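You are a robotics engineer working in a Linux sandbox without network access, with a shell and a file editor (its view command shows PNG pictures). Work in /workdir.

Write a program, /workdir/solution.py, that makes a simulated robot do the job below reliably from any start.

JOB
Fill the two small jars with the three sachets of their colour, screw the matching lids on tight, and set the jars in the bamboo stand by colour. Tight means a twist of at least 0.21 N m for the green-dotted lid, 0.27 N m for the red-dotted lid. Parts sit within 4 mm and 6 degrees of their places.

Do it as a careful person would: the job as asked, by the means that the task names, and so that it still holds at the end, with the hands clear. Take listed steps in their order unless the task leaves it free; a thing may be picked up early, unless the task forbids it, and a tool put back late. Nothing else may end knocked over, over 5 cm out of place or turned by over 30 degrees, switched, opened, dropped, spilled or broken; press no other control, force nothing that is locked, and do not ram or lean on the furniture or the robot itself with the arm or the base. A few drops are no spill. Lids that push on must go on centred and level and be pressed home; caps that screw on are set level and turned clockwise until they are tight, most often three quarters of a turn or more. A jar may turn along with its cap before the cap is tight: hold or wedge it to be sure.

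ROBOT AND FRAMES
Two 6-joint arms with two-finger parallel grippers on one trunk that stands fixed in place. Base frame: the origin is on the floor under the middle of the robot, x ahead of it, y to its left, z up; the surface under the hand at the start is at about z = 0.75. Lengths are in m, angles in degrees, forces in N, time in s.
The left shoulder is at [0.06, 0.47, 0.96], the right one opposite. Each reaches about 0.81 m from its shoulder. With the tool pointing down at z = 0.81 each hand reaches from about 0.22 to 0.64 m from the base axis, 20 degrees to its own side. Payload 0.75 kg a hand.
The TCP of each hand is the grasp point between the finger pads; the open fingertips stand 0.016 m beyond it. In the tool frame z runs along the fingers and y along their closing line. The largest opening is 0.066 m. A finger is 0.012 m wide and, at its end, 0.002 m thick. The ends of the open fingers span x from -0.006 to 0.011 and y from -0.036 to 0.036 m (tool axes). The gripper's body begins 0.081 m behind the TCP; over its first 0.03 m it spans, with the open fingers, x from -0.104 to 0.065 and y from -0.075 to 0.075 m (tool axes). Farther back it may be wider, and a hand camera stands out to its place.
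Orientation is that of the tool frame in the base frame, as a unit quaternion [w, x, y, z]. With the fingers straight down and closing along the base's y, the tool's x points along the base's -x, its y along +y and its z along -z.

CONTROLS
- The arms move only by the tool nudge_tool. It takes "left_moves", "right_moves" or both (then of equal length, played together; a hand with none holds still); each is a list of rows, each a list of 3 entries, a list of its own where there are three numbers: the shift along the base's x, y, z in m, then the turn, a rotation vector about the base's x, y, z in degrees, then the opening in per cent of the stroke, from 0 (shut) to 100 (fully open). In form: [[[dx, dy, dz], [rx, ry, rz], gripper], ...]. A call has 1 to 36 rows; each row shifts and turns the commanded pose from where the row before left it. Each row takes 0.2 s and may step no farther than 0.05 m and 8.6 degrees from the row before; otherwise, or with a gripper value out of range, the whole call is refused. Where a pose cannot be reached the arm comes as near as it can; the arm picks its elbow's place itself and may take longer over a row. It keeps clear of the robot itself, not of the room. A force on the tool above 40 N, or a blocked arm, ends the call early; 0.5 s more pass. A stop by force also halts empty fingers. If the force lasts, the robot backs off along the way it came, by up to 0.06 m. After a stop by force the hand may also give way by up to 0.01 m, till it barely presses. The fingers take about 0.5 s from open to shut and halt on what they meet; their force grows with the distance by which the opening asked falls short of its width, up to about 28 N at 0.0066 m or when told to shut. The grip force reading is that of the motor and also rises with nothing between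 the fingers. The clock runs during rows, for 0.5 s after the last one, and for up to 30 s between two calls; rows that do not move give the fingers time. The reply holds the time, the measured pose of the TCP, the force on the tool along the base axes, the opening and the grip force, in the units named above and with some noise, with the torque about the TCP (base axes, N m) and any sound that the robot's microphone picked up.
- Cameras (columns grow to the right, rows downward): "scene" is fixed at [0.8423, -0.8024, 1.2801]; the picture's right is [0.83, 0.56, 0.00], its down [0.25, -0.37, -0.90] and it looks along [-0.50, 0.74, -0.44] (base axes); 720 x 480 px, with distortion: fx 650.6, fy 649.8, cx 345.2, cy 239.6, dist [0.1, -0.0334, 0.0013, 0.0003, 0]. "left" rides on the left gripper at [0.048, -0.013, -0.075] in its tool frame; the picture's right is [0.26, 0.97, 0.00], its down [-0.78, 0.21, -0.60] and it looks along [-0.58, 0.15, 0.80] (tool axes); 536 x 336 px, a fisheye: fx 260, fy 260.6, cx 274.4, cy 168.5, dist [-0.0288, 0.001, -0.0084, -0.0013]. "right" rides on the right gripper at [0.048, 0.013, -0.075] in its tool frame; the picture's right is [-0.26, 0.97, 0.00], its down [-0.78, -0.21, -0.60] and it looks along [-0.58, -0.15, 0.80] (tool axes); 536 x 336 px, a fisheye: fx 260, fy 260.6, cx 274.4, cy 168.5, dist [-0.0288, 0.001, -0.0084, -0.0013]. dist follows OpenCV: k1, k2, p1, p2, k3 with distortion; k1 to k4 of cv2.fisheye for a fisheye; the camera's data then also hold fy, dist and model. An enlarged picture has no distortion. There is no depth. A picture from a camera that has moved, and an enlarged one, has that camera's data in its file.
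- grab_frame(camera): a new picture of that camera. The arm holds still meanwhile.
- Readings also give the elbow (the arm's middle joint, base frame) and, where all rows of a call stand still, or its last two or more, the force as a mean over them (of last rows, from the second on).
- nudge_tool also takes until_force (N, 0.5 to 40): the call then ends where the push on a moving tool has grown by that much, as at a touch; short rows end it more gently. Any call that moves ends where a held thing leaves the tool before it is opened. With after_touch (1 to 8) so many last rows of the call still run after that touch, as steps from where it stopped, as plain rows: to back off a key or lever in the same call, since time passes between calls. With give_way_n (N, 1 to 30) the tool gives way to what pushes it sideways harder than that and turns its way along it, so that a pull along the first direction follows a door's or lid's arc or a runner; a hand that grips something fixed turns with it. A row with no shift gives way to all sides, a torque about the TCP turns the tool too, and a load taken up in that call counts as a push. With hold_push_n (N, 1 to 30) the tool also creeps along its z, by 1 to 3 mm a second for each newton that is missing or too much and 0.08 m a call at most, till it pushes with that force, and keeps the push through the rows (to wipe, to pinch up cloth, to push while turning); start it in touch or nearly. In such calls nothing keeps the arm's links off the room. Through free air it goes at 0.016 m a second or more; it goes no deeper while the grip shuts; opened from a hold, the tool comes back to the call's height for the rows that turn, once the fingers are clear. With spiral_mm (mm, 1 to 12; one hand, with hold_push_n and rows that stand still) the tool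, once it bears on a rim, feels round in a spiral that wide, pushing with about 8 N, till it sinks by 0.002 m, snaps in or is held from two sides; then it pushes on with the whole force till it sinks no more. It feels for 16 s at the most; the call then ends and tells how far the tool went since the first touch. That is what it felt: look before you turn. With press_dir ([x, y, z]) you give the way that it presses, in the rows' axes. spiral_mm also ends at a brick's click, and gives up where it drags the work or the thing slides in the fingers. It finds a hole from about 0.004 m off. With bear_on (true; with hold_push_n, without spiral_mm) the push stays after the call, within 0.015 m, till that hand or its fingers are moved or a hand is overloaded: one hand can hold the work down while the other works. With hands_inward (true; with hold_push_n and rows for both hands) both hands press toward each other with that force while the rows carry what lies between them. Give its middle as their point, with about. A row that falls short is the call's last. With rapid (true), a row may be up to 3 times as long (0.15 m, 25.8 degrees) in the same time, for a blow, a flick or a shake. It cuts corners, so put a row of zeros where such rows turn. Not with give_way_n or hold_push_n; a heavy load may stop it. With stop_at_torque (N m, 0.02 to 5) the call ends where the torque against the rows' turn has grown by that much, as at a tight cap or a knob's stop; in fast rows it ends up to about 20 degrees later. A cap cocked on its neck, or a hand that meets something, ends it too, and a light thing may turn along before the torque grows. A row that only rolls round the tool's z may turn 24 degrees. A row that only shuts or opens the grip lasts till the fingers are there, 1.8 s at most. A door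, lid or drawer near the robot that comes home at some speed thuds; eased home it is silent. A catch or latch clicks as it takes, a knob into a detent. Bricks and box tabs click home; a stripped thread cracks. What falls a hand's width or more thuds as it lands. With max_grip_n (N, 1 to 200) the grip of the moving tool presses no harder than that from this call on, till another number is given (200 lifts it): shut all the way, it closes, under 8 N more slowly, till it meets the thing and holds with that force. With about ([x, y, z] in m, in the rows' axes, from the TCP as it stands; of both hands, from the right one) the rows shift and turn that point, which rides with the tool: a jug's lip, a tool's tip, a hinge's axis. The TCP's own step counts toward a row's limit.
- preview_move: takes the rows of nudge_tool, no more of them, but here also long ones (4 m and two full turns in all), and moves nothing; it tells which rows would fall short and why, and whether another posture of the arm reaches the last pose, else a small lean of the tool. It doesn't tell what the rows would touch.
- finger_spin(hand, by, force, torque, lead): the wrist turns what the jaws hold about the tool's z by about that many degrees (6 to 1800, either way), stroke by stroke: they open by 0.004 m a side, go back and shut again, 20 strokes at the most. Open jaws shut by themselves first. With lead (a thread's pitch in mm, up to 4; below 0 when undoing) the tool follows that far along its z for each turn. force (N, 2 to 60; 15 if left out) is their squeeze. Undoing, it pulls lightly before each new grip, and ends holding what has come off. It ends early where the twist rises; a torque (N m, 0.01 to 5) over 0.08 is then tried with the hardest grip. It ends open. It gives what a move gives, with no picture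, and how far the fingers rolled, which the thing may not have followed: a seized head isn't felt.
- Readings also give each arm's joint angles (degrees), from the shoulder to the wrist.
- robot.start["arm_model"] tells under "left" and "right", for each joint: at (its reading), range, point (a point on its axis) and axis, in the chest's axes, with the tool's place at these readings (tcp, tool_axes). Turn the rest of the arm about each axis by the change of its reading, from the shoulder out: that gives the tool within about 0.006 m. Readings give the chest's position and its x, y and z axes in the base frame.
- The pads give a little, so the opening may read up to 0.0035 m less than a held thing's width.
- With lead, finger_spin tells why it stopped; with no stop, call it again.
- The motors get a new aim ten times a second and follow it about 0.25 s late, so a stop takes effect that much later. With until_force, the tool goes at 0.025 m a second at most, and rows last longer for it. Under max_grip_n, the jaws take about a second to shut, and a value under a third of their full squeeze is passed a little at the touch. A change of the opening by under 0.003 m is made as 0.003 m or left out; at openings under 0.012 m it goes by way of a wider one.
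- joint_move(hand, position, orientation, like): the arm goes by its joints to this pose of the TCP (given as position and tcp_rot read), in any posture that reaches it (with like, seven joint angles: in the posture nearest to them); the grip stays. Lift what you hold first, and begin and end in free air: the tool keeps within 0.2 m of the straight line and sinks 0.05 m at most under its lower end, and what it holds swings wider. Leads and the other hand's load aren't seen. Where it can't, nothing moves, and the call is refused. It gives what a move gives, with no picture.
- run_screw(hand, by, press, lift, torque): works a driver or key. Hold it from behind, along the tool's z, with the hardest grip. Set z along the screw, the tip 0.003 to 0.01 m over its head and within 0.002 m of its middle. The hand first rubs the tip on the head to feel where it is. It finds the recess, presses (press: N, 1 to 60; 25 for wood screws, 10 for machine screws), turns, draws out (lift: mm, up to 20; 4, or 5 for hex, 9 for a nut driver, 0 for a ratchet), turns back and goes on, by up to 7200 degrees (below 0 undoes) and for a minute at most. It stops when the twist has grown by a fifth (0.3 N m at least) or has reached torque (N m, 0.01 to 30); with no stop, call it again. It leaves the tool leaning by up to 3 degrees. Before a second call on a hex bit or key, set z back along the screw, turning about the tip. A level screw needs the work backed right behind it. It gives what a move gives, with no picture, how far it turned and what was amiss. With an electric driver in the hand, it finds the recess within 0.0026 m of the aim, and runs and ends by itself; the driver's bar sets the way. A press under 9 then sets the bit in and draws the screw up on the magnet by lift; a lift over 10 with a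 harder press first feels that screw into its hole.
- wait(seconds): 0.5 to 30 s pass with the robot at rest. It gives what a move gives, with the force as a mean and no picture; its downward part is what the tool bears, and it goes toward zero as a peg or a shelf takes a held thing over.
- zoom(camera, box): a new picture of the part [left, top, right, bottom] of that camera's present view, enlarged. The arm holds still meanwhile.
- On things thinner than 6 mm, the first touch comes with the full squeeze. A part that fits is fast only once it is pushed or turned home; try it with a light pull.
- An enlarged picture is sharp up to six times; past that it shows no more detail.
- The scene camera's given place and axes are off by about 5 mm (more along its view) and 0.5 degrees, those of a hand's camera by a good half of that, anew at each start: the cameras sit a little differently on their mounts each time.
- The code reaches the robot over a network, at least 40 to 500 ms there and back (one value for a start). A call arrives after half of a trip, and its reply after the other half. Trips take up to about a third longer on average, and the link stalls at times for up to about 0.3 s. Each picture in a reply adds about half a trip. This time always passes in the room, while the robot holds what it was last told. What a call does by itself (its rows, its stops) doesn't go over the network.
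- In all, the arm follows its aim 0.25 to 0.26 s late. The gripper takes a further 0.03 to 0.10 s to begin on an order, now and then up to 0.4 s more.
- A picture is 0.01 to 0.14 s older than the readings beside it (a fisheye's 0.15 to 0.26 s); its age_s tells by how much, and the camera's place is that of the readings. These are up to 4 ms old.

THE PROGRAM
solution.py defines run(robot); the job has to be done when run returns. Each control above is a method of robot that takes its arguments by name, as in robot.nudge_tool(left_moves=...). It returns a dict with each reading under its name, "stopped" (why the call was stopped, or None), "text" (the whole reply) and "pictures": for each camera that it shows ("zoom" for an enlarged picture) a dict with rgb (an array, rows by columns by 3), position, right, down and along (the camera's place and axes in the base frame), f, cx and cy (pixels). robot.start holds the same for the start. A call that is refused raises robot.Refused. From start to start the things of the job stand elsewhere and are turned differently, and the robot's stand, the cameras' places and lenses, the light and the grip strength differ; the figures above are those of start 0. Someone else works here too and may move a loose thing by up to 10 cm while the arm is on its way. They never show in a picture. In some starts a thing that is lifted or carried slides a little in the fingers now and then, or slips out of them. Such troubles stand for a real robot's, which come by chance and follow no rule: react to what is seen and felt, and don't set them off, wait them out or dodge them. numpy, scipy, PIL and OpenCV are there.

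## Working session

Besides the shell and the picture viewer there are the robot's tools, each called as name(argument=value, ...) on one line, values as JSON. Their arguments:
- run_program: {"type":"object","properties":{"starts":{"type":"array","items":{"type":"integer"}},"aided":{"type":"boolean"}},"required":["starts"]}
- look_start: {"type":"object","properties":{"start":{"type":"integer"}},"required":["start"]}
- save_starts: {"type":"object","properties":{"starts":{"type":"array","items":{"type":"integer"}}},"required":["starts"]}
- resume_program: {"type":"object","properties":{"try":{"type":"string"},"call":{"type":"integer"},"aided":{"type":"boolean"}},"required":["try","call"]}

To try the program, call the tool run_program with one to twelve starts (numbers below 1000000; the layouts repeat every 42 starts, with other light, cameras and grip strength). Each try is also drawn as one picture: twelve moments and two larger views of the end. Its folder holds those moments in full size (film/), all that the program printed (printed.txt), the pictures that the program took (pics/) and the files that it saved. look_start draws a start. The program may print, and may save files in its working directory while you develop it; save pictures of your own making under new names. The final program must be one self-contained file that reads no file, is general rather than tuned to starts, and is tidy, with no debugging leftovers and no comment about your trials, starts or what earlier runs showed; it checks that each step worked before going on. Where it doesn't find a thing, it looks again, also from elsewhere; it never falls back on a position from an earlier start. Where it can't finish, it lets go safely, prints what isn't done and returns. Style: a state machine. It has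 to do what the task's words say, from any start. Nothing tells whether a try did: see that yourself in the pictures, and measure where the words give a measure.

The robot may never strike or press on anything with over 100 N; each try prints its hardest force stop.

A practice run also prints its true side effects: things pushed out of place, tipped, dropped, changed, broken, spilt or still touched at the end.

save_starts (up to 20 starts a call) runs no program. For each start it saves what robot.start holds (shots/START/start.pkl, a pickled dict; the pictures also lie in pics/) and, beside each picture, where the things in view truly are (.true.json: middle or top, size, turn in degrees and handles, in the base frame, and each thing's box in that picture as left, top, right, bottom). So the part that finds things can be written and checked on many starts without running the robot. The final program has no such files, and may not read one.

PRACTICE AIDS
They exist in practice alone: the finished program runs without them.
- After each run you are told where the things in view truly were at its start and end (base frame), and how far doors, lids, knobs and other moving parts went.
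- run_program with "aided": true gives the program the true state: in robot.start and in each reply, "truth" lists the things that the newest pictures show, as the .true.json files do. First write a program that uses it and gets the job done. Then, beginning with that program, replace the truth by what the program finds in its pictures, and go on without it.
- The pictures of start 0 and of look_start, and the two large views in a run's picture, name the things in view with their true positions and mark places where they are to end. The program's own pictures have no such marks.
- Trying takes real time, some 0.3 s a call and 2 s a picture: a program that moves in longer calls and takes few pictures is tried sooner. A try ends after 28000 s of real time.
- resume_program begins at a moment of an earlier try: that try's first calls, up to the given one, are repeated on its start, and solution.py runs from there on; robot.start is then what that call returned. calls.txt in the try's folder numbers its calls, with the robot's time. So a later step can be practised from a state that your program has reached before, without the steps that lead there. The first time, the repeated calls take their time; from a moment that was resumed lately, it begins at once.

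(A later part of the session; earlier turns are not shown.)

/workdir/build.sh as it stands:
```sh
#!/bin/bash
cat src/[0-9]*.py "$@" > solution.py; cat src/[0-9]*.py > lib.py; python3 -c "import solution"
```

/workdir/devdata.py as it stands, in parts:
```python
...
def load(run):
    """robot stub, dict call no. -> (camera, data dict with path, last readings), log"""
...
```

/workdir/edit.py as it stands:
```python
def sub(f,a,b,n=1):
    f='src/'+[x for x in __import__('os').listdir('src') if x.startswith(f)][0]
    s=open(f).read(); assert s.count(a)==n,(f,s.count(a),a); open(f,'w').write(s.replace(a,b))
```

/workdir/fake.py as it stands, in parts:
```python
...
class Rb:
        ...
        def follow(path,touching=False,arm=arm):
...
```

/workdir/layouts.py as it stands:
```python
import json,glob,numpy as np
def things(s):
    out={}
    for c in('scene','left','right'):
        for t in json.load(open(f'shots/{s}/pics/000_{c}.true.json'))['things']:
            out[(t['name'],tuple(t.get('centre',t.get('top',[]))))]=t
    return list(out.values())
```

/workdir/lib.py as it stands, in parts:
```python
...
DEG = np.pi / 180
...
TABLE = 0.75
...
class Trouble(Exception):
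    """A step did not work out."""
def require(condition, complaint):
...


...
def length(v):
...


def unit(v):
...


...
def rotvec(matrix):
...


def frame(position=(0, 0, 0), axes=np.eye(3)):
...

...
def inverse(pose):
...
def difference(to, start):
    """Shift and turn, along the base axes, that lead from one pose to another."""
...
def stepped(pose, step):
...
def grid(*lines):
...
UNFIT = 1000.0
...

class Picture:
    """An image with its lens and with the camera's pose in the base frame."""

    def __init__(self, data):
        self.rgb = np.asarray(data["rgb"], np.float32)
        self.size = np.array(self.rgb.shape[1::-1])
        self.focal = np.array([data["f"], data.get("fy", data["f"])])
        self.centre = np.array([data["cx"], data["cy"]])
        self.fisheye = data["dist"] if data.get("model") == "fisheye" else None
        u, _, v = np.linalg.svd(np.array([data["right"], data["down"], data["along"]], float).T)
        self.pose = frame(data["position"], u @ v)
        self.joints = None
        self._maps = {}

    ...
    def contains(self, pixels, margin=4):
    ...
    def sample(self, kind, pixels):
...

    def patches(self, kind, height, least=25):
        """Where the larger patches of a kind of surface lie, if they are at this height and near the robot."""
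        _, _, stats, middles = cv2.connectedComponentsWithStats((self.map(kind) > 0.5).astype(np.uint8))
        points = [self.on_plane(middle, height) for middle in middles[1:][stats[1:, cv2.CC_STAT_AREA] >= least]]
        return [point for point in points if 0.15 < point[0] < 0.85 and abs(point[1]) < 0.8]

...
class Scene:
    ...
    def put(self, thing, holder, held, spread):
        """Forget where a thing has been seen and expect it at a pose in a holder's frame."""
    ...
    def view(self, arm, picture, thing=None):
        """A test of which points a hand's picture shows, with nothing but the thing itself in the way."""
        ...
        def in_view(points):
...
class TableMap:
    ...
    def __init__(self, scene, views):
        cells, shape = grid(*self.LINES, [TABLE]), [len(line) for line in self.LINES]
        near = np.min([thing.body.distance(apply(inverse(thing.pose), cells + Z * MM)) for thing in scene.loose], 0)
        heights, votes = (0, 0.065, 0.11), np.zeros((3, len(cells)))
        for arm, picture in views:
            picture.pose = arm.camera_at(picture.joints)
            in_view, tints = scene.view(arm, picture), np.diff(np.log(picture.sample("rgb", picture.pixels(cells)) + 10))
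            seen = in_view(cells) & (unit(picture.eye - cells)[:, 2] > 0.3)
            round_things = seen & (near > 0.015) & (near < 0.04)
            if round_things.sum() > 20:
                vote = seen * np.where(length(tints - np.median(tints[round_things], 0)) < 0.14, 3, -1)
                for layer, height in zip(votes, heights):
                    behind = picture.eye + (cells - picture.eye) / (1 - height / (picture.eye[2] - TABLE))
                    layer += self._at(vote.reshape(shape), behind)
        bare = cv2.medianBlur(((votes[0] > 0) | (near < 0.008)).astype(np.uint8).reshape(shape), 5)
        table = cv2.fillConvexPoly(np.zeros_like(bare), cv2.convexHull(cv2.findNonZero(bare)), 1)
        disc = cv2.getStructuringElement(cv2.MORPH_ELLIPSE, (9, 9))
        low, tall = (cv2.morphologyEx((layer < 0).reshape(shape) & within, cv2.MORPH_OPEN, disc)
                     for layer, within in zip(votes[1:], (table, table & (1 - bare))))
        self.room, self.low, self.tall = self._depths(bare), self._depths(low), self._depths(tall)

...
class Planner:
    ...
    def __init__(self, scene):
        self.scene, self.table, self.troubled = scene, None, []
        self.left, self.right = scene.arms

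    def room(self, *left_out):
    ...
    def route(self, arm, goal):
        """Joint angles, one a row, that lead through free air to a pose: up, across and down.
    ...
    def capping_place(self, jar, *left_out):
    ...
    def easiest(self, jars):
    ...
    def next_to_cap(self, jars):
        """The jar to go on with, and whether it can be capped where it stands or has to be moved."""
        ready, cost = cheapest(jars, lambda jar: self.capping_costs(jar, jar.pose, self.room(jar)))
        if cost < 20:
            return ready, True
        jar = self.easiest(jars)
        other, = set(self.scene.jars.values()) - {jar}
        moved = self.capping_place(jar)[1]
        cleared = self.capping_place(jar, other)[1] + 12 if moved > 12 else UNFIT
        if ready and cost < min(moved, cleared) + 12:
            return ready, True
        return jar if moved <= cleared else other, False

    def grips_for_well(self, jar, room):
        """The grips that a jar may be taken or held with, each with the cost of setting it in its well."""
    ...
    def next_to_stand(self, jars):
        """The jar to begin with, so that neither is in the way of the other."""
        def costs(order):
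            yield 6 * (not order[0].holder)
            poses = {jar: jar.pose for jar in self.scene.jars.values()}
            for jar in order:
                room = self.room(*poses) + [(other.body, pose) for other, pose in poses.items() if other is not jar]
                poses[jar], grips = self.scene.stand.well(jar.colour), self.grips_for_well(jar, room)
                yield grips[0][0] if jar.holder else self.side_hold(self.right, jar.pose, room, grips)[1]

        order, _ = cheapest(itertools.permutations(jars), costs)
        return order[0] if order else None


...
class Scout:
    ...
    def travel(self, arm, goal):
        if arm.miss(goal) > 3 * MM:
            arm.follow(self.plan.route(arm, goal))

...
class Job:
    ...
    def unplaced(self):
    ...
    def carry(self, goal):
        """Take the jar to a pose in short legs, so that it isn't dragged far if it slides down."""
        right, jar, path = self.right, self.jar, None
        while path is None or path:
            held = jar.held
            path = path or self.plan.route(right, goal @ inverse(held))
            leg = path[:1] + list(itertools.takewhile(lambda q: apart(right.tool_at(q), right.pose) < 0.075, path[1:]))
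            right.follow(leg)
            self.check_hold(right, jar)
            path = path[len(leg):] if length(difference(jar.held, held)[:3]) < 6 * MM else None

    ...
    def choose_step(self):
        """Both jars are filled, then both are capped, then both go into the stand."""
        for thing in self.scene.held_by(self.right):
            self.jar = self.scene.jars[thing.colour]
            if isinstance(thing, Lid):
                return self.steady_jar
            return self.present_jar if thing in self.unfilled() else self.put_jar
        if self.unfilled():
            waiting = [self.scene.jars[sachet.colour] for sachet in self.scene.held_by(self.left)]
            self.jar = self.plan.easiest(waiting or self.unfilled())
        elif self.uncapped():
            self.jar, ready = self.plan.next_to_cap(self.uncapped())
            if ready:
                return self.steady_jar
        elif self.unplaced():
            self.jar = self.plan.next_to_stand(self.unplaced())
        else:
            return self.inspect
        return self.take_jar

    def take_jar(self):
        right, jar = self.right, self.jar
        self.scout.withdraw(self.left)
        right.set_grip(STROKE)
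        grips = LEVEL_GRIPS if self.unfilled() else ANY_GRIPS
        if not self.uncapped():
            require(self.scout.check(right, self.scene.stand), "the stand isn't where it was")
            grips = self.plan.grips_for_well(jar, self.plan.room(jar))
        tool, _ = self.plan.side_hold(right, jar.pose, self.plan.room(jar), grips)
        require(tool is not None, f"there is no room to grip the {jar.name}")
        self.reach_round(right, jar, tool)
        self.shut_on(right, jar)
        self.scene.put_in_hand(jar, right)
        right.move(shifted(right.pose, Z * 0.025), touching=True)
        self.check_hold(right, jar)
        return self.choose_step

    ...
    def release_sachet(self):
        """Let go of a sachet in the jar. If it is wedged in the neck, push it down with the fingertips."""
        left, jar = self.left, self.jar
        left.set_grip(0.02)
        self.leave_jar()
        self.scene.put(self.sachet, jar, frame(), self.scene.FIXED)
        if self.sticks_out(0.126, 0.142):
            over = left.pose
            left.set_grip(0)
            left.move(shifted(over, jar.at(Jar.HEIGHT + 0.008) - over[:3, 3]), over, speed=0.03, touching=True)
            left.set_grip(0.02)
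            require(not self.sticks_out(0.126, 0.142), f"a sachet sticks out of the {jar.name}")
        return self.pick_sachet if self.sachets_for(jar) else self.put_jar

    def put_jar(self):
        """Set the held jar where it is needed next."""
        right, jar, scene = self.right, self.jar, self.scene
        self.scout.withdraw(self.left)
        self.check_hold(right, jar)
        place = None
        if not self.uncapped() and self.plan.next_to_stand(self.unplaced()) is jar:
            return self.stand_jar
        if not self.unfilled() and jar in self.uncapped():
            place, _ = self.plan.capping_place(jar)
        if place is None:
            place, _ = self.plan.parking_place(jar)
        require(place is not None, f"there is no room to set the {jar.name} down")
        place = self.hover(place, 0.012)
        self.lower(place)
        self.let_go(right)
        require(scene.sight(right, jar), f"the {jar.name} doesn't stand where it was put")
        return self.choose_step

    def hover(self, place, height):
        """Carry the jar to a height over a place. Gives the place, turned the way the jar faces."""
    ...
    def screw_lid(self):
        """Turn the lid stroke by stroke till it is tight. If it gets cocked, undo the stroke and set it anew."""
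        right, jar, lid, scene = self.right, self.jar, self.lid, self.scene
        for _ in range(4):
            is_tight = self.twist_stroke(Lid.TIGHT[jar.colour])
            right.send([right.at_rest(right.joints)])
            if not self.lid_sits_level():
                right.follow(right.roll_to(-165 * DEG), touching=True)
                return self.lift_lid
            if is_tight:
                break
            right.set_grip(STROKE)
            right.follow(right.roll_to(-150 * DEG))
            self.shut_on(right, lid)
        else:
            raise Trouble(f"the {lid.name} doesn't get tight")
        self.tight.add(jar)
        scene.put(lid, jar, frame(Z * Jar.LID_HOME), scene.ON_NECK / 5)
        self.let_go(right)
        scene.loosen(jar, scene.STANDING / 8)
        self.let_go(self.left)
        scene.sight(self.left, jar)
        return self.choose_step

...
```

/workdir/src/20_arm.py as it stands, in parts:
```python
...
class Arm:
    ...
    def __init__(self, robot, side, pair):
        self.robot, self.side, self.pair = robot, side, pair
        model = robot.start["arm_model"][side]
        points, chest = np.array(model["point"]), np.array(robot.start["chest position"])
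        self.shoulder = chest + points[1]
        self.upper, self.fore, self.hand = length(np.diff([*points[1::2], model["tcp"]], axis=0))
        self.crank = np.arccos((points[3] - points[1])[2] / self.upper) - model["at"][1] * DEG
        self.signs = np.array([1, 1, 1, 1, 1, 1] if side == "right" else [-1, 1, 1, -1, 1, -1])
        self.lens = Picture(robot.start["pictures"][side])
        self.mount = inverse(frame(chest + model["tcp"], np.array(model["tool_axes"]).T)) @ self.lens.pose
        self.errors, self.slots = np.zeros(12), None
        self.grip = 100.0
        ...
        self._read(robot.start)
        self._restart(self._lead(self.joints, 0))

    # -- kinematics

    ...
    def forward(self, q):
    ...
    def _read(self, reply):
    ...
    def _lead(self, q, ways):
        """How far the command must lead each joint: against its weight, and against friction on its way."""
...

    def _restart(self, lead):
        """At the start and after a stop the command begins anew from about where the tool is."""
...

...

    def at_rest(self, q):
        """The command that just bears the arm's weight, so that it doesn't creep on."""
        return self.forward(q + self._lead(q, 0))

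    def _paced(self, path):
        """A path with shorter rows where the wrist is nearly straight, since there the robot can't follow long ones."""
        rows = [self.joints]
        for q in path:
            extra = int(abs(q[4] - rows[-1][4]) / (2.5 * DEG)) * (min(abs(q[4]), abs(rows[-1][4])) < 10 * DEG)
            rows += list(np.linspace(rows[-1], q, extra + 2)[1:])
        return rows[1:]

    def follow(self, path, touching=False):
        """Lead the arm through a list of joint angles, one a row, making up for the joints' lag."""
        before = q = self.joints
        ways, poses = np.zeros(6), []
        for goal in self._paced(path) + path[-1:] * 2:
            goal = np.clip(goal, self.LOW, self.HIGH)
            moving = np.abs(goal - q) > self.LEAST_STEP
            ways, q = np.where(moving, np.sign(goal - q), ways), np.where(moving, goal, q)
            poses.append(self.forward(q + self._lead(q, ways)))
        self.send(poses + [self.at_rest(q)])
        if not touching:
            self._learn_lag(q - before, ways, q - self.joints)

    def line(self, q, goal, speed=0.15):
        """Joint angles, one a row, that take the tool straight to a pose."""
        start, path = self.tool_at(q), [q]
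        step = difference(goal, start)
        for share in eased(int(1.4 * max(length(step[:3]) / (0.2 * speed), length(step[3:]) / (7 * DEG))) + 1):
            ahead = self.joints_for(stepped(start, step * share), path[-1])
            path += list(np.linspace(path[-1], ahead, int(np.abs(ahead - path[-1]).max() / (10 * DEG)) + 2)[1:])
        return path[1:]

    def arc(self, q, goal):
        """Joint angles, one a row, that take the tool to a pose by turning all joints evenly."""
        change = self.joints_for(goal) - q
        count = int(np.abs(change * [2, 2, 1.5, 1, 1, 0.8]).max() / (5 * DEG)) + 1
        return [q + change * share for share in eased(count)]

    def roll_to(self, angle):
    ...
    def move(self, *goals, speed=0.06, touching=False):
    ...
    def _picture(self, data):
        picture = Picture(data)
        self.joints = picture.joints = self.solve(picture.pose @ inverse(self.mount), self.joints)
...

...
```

```bash
cd /workdir && cat > tmp/e1.py <<'E'
from edit import sub
# --- arm: joint moves across the straight wrist, anchor after stops
sub('20', '''        self._restart(self._lead(self.joints, 0))

    # -- kinematics''', '''        self._restart()

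    # -- kinematics''')
s=open('src/20_arm.py').read()
a=s.index('    def _restart(self, lead):'); b=s.index('    def follow(self, path, touching=False):')
s=s[:a]+'''    def at_rest(self, q):
        """The command that just bears the arm's weight, so that it doesn't creep on."""
        return self.forward(q + self._lead(q, 0))

    def _restart(self):
        """At the start and after a stop the command begins anew from about where the tool is."""
        self.lag[:, 0] = 0
        self.lag_doubt[:, 0, 0] += (0.3 * DEG) ** 2
        self.command = self.at_rest(self.joints)

    def _jump(self, q):
        """Go by the joints. Unlike rows, which are relative, this sets the command outright."""
        pose = self.at_rest(q)
        spin = rotvec(pose[:3, :3]) / 2
        reply = self.robot.joint_move(hand=self.side, position=pose[:3, 3].tolist(),
                                      orientation=np.r_[np.cos(length(spin)), unit(spin) * np.sin(length(spin))].tolist(),
                                      like=np.insert(q * self.signs / DEG, 2, 0).tolist())
        self.command = pose
        return reply

    def _check(self, reply):
        """Take in the reply to a move. One that was stopped or fell short leaves the commands unknown."""
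        for arm in self.pair:
            arm._read(reply)
        complaint = reply["stopped"] or " ".join(str(reply[name]) for name in reply if "out of reach" in name)
        if complaint:
            for arm in self.pair if reply["stopped"] else [self]:
                arm._restart()
                arm._jump(arm.joints)
            raise Trouble(f"the {self.side} arm's move ended early: {complaint}")

    def send(self, poses, **options):
        """Command poses as they are."""
        rows = []
        for pose in poses:
            step = difference(pose, self.command)
            count = int(max(length(step[:3]) / 0.049, length(step[3:]) / (8.4 * DEG))) + 1
            shift, spin = np.round(step[:3] / count, 4), np.round(step[3:] / count / DEG, 1)
            rows += [[shift.tolist(), spin.tolist(), self.grip]] * count
            self.command = stepped(self.command, np.r_[shift, spin * DEG] * count)
        for first in range(0, len(rows), 36):
            self._check(self.robot.nudge_tool(**{self.side + "_moves": rows[first:first + 36]}, **options))

'''+s[b:]
open('src/20_arm.py','w').write(s)
sub('20', 'for goal in self._paced(path) + path[-1:] * 2:', 'for goal in path + path[-1:] * 2:')
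sub('20', '''    def line(self, q, goal, speed=0.15):''', '''    def traverse(self, path):
        """Follow a way through free air. Where the wrist is nearly straight rows go astray, so there go by the joints."""
        is_bent = np.abs([q[4] for q in [self.joints] + path]) > 7 * DEG
        for by_rows, rows in itertools.groupby(zip(is_bent[1:] & is_bent[:-1], path), key=lambda row: row[0]):
            leg = [q for _, q in rows]
            if by_rows:
                self.follow(leg)
            else:
                self._check(self._jump(leg[-1]))

    def line(self, q, goal, speed=0.15):''')
sub('55', 'arm.follow(self.plan.route(arm, goal))', 'arm.traverse(self.plan.route(arm, goal))')
sub('60', 'right.follow(leg)', 'right.traverse(leg)')
# --- white balance
sub('10', '''    def __init__(self, data):
        self.rgb = np.asarray(data["rgb"], np.float32)''', '''    WOOD_TINT = np.array([-0.1, -0.29])

    def __init__(self, data, gains=1.0):
        self.rgb = (np.asarray(data["rgb"]) * gains).astype(np.float32)''')
sub('10', '''    def patches(self, kind, height, least=25):''', '''    def white_balance(self):
        """Gains for red, green and blue that undo a strong colour cast, judged by the table before the robot."""
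        pixels = self.pixels(grid(np.arange(0.36, 0.55, 0.005), np.arange(-0.3, 0.7, 0.005), [TABLE]))
        colours = self.sample("rgb", pixels)
        brightness = colours.max(1) * self.contains(pixels)
        cast = np.median(tint(colours[brightness >= 0.5 * np.percentile(brightness, 97)]), 0) - self.WOOD_TINT
        cast *= np.clip(length(cast) / 0.1 - 1, 0, 1)
        return np.exp([cast[0], 0, -cast[1]])

    def patches(self, kind, height, least=25):''')
sub('10', '''class Picture:''', '''def tint(colours):
    """Green against red and blue against green, whatever the brightness."""
    return np.diff(np.log(colours + 10))


class Picture:''')
sub('45', 'np.diff(np.log(picture.sample("rgb", picture.pixels(cells)) + 10))', 'tint(picture.sample("rgb", picture.pixels(cells)))')
sub('20', '''        self.mount = inverse(''', '''        self.gains = self.lens.white_balance()
        self.mount = inverse(''')
sub('20', 'picture = Picture(data)', 'picture = Picture(data, self.gains)')
# --- only the bare patch that the things stand on is the table
sub('45', '''        table = cv2.fillConvexPoly(''', '''        _, patches = cv2.connectedComponents(bare)
        bare &= np.isin(patches, patches[near.reshape(shape) < 0.008])
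        table = cv2.fillConvexPoly(''')
# --- no moving to and fro
sub('50', '''        self.scene, self.table, self.troubled = scene, None, []
        self.left, self.right = scene.arms
''', '''        self.scene, self.table, self.troubled, self.idle_moves = scene, None, [], 0
        self.left, self.right = scene.arms

    @property
    def move_cost(self):
        """The cost of moving a jar once more. It rises while moves bring no progress, so that they don't go on."""
        return 12 * 3 ** max(self.idle_moves - 2, 0)
''')
sub('50', '''        cleared = self.capping_place(jar, other)[1] + 12 if moved > 12 else UNFIT
        if ready and cost < min(moved, cleared) + 12:''', '''        cleared = self.capping_place(jar, other)[1] + self.move_cost if moved > self.move_cost else UNFIT
        if ready and cost < min(moved, cleared) + self.move_cost:''')
sub('50', 'yield 6 * (not order[0].holder)', 'yield min(self.move_cost / 2, UNFIT / 2) * (not order[0].holder)')
sub('50', '''        """The jar to begin with, so that neither is in the way of the other."""''', '''        """The jar to begin with, so that neither is in the way of the other. None if there is no such order."""''')
sub('60', '''            self.jar = self.plan.next_to_stand(self.unplaced())
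''', '''            self.jar = self.plan.next_to_stand(self.unplaced()) or self.plan.easiest(self.unplaced())
''')
sub('60', '''            grips = self.plan.grips_for_well(jar, self.plan.room(jar))
''', '''            grips = [(min(cost, UNFIT / 2), grip) for cost, grip in self.plan.grips_for_well(jar, self.plan.room(jar))]
''')
sub('60', '''        place = self.hover(place, 0.012)
''', '''        self.plan.idle_moves += 1
        require(self.plan.idle_moves < 9, "moving the jars about doesn't help")
        place = self.hover(place, 0.012)
''')
sub('60', '''        self.scene.put(self.sachet, jar, frame(), self.scene.FIXED)
''', '''        self.scene.put(self.sachet, jar, frame(), self.scene.FIXED)
        self.plan.idle_moves = 0
''')
sub('60', '''        self.tight.add(jar)
''', '''        self.tight.add(jar)
        self.plan.idle_moves = 0
''')
E
PYTHONPATH=. python3 tmp/e1.py && ./build.sh src/dev.py && grep -n "joint_move" -A12 fake.py | head -40; python3 an91.py 032_start4 023_start1 && python3 - <<'E'
from devdata import *
G=[]
for f in sorted(glob.glob('shots/*/start.pkl')+glob.glob('runs/032*/start.pkl')):
    st=pickle.load(open(f,'rb'))
    for s in ('left','right'):
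        g=Picture(st['pictures'][s]).white_balance()
        if abs(np.log(g)).max()>0.01: print(f,s,np.round(g,2).tolist())
E
```

```text
runs/032_start47/start.pkl right [1.44, 1.0, 0.81]
runs/032_start48/start.pkl right [0.97, 1.0, 1.01]
runs/032_start52/start.pkl right [1.02, 1.0, 0.97]
shots/1010/start.pkl left [0.99, 1.0, 1.02]
shots/1039/start.pkl left [0.98, 1.0, 1.02]
shots/1040/start.pkl left [1.05, 1.0, 0.96]
shots/1045/start.pkl right [1.02, 1.0, 0.94]
shots/1052/start.pkl right [0.98, 1.0, 1.05]
shots/1063/start.pkl right [0.99, 1.0, 1.02]
shots/1087/start.pkl right [1.02, 1.0, 0.96]
shots/34/start.pkl left [1.01, 1.0, 0.99]
shots/6/start.pkl right [1.01, 1.0, 0.98]
```

View /workdir/tmp/m.png

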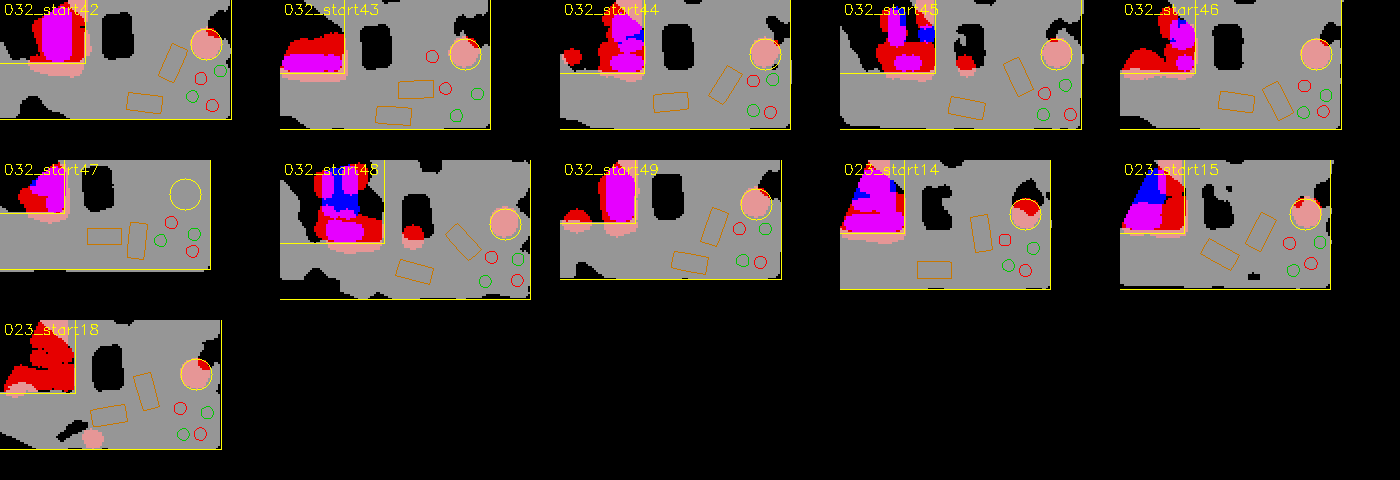

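```bash
cd /workdir && cat > tmp/e2.py <<'E'
from edit import sub
sub('45', '''            in_view, tints = scene.view(arm, picture), tint(picture.sample("rgb", picture.pixels(cells)))
            seen = in_view(cells) & (unit(picture.eye - cells)[:, 2] > 0.3)
''', '''            colours = picture.sample("rgb", picture.pixels(cells))
            seen = scene.view(arm, picture)(cells) & (unit(picture.eye - cells)[:, 2] > 0.3)
''')
sub('45', '''                vote = seen * np.where(length(tints - np.median(tints[round_things], 0)) < 0.14, 3, -1)
''', '''                wood = np.median(colours[round_things], 0)
                is_wood = (length(tint(colours) - tint(wood)) < 0.14) & (colours[:, 1] < max(1.2 * wood[1], 240))
                vote = seen * np.where(is_wood, 3, -1)
''')
E
PYTHONPATH=. python3 tmp/e2.py && ./build.sh src/dev.py && python3 an91.py 032 023 025; grep -n "def \|class " fake.py | head -50
```

```text
6:def pz(p): return '%s y%.0f' % (np.round(p[:3, 3] * 1000 - [0, 0, 750]), heading(p[:3, 0]) / DEG)
7:class Rb:
8:    class Refused(Exception): pass
9:def world(s):
15:def carry(c):
17:def dry(s,verbose=False,swap=False,hook=None):
24:        def follow(path,touching=False,arm=arm):
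37:        def send(poses,arm=arm,**k):
40:        def set_grip(w,force=200,arm=arm):
43:    def sight(arm,th,reach=0,extra_cover=0):
50:    def search(arm,ths):
56:    def colours(arm):
59:    def table(scene,views):
```

View /workdir/tmp/m.png

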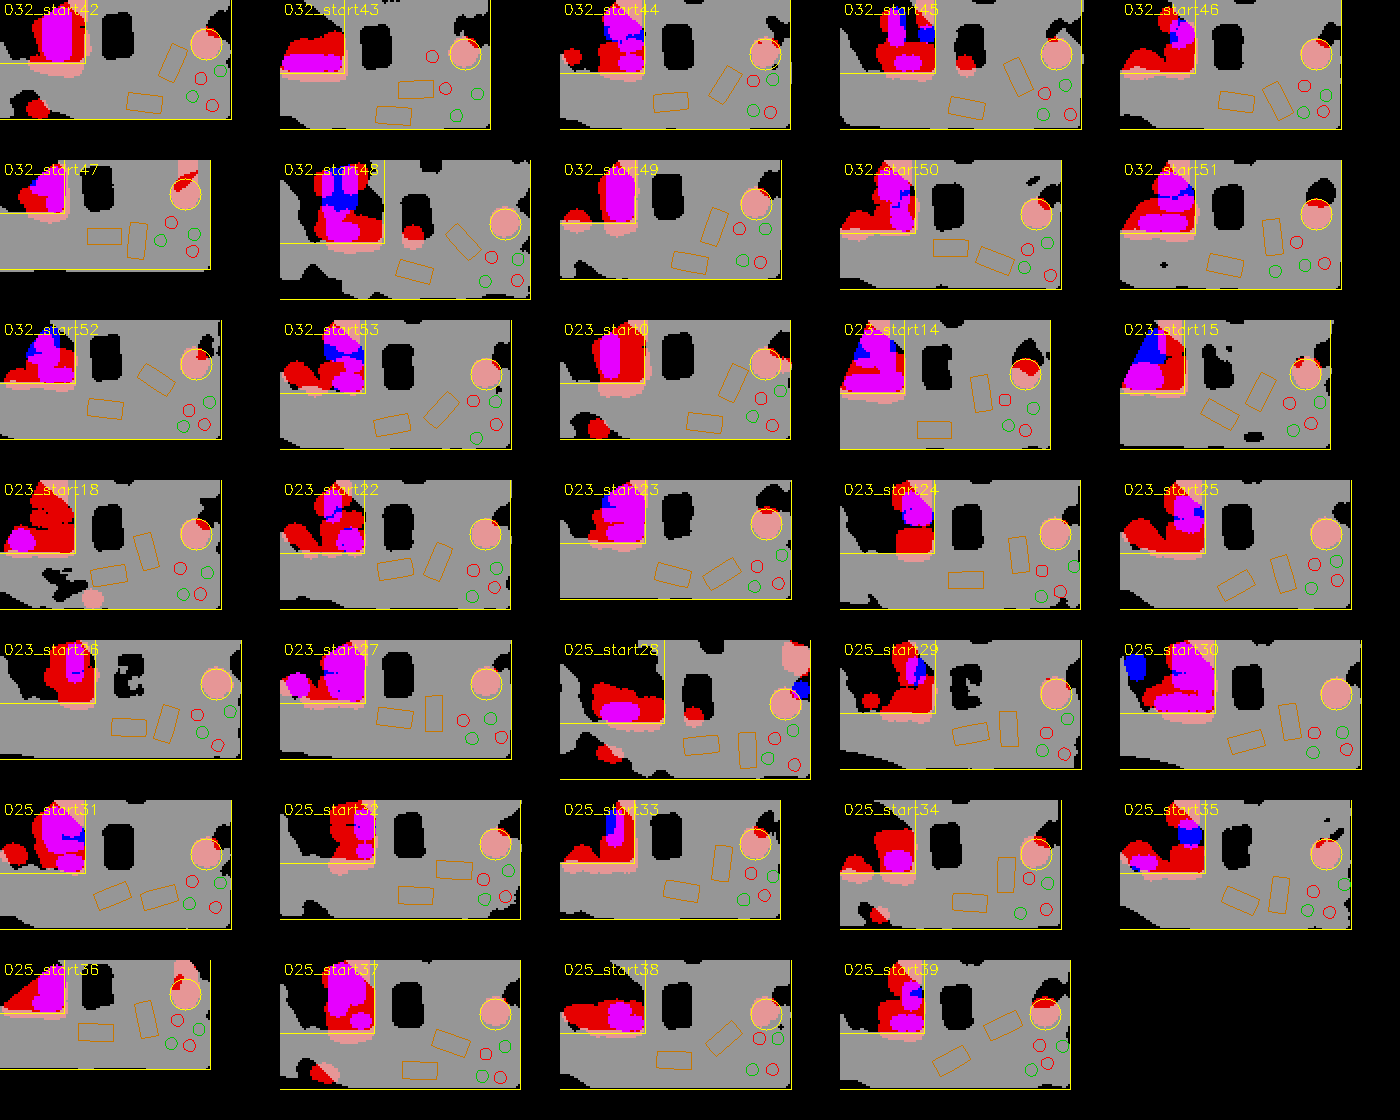

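```bash
cd /workdir && sed -n 17,48p fake.py && PYTHONPATH=. python3 - <<'E'
s=open('fake.py').read()
s=s.replace("        def send(poses,arm=arm,**k):","        arm.traverse=follow\n        def send(poses,arm=arm,**k):")
open('fake.py','w').write(s)
E
python3 fake.py - 5 9 | cut -c1-200
```

```text
def dry(s,verbose=False,swap=False,hook=None):
    T,d,btn,clutter=world(s); r=Rb(); r.start=pickle.load(open(f'shots/{s}/start.pkl','rb')); job=Job(r); sc=job.scene
    jars=[t for t in T if t['name']=='small jar']; jars.sort(key=lambda t:t['centre'][1],reverse=swap)
    true={sc.stand:d['bamboo jar stand'],sc.rack:d['sachet rack'],sc.lids['green']:d['green-dotted lid'],sc.lids['red']:d['red-dotted lid'],sc.jars['green']:jars[0],sc.jars['red']:jars[1]}
    carried=[]; worst={}; state=['']; rows=[0]; twisted=[0]; trace=[]
    for arm in sc.arms:
        arm.reading=dict(arm.reading)
        def follow(path,touching=False,arm=arm):
            rows[0]+=len(path)+6
            for q in path:
                so=arm.solids(q); so+=[(t.body,so[0][1]@t.held) for t in sc.held_by(arm)]
                for t in sc.held_by(arm):
                    if isinstance(t,Jar): carried.append((so[0][1]@t.held)[:3,3])
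                for n,c in clutter.items():
                    g=min(gap(x,c) for x in so)
                    if g<worst.get(n,(1,))[0]: worst[n]=(g,state[0],arm.side)+((pz(so[0][1]),np.round(q/DEG),pz(arm.pose),pz(arm.tool_at(path[-1]))) if verbose else ())
                if not path: continue
                m=min((q-arm.LOW).min(),(arm.HIGH-q).min())
                if m<0: print('   LIMIT',state[0],arm.side,q/DEG); break
            if path: arm.joints=path[-1]
        def send(poses,arm=arm,**k):
            q=arm.solve(poses[-1],arm.joints); dq=q[5]-arm.joints[5]; arm.joints=np.r_[arm.joints[:5],q[5]]; twisted[0]+=max(dq,0); rows[0]+=3
            arm.reading['right_wrist_torque']=[0,0,0.09+max(0,twisted[0]/DEG-350)*0.02]
        def set_grip(w,force=200,arm=arm):
            arm.reading[arm.side+'_opening']=min(w,0.066) if w else 0.006 if force<10 else 0.058; rows[0]+=5; arm.grip=w/0.00066
        arm.follow,arm.send,arm.set_grip=follow,send,set_grip; arm.look=lambda arm=arm: None
    def sight(arm,th,reach=0,extra_cover=0):
        sh=sc.shown(arm,th)[1] if th not in sc.sachets else 1
        if sh<0.25 and verbose: print('      not shown',arm.side,th.name,round(sh,2))
        th.is_missed&=sh<0.25
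        return sh>=0.25
    job.sticks_out=lambda lo,hi: lo>0.135
5 done takG putG takR putR steR takR putR takG putG steG takG putG staG takR putR staR cpu 15 slowest 2.1 sim 732 carry 2.8 hi 0.00 {}
9 done takG putG takR putR steR takR putR takG putG steG takR putR staR takG putG staG cpu 44 slowest 12.3 sim 717 carry 2.9 hi 0.63 {}
```

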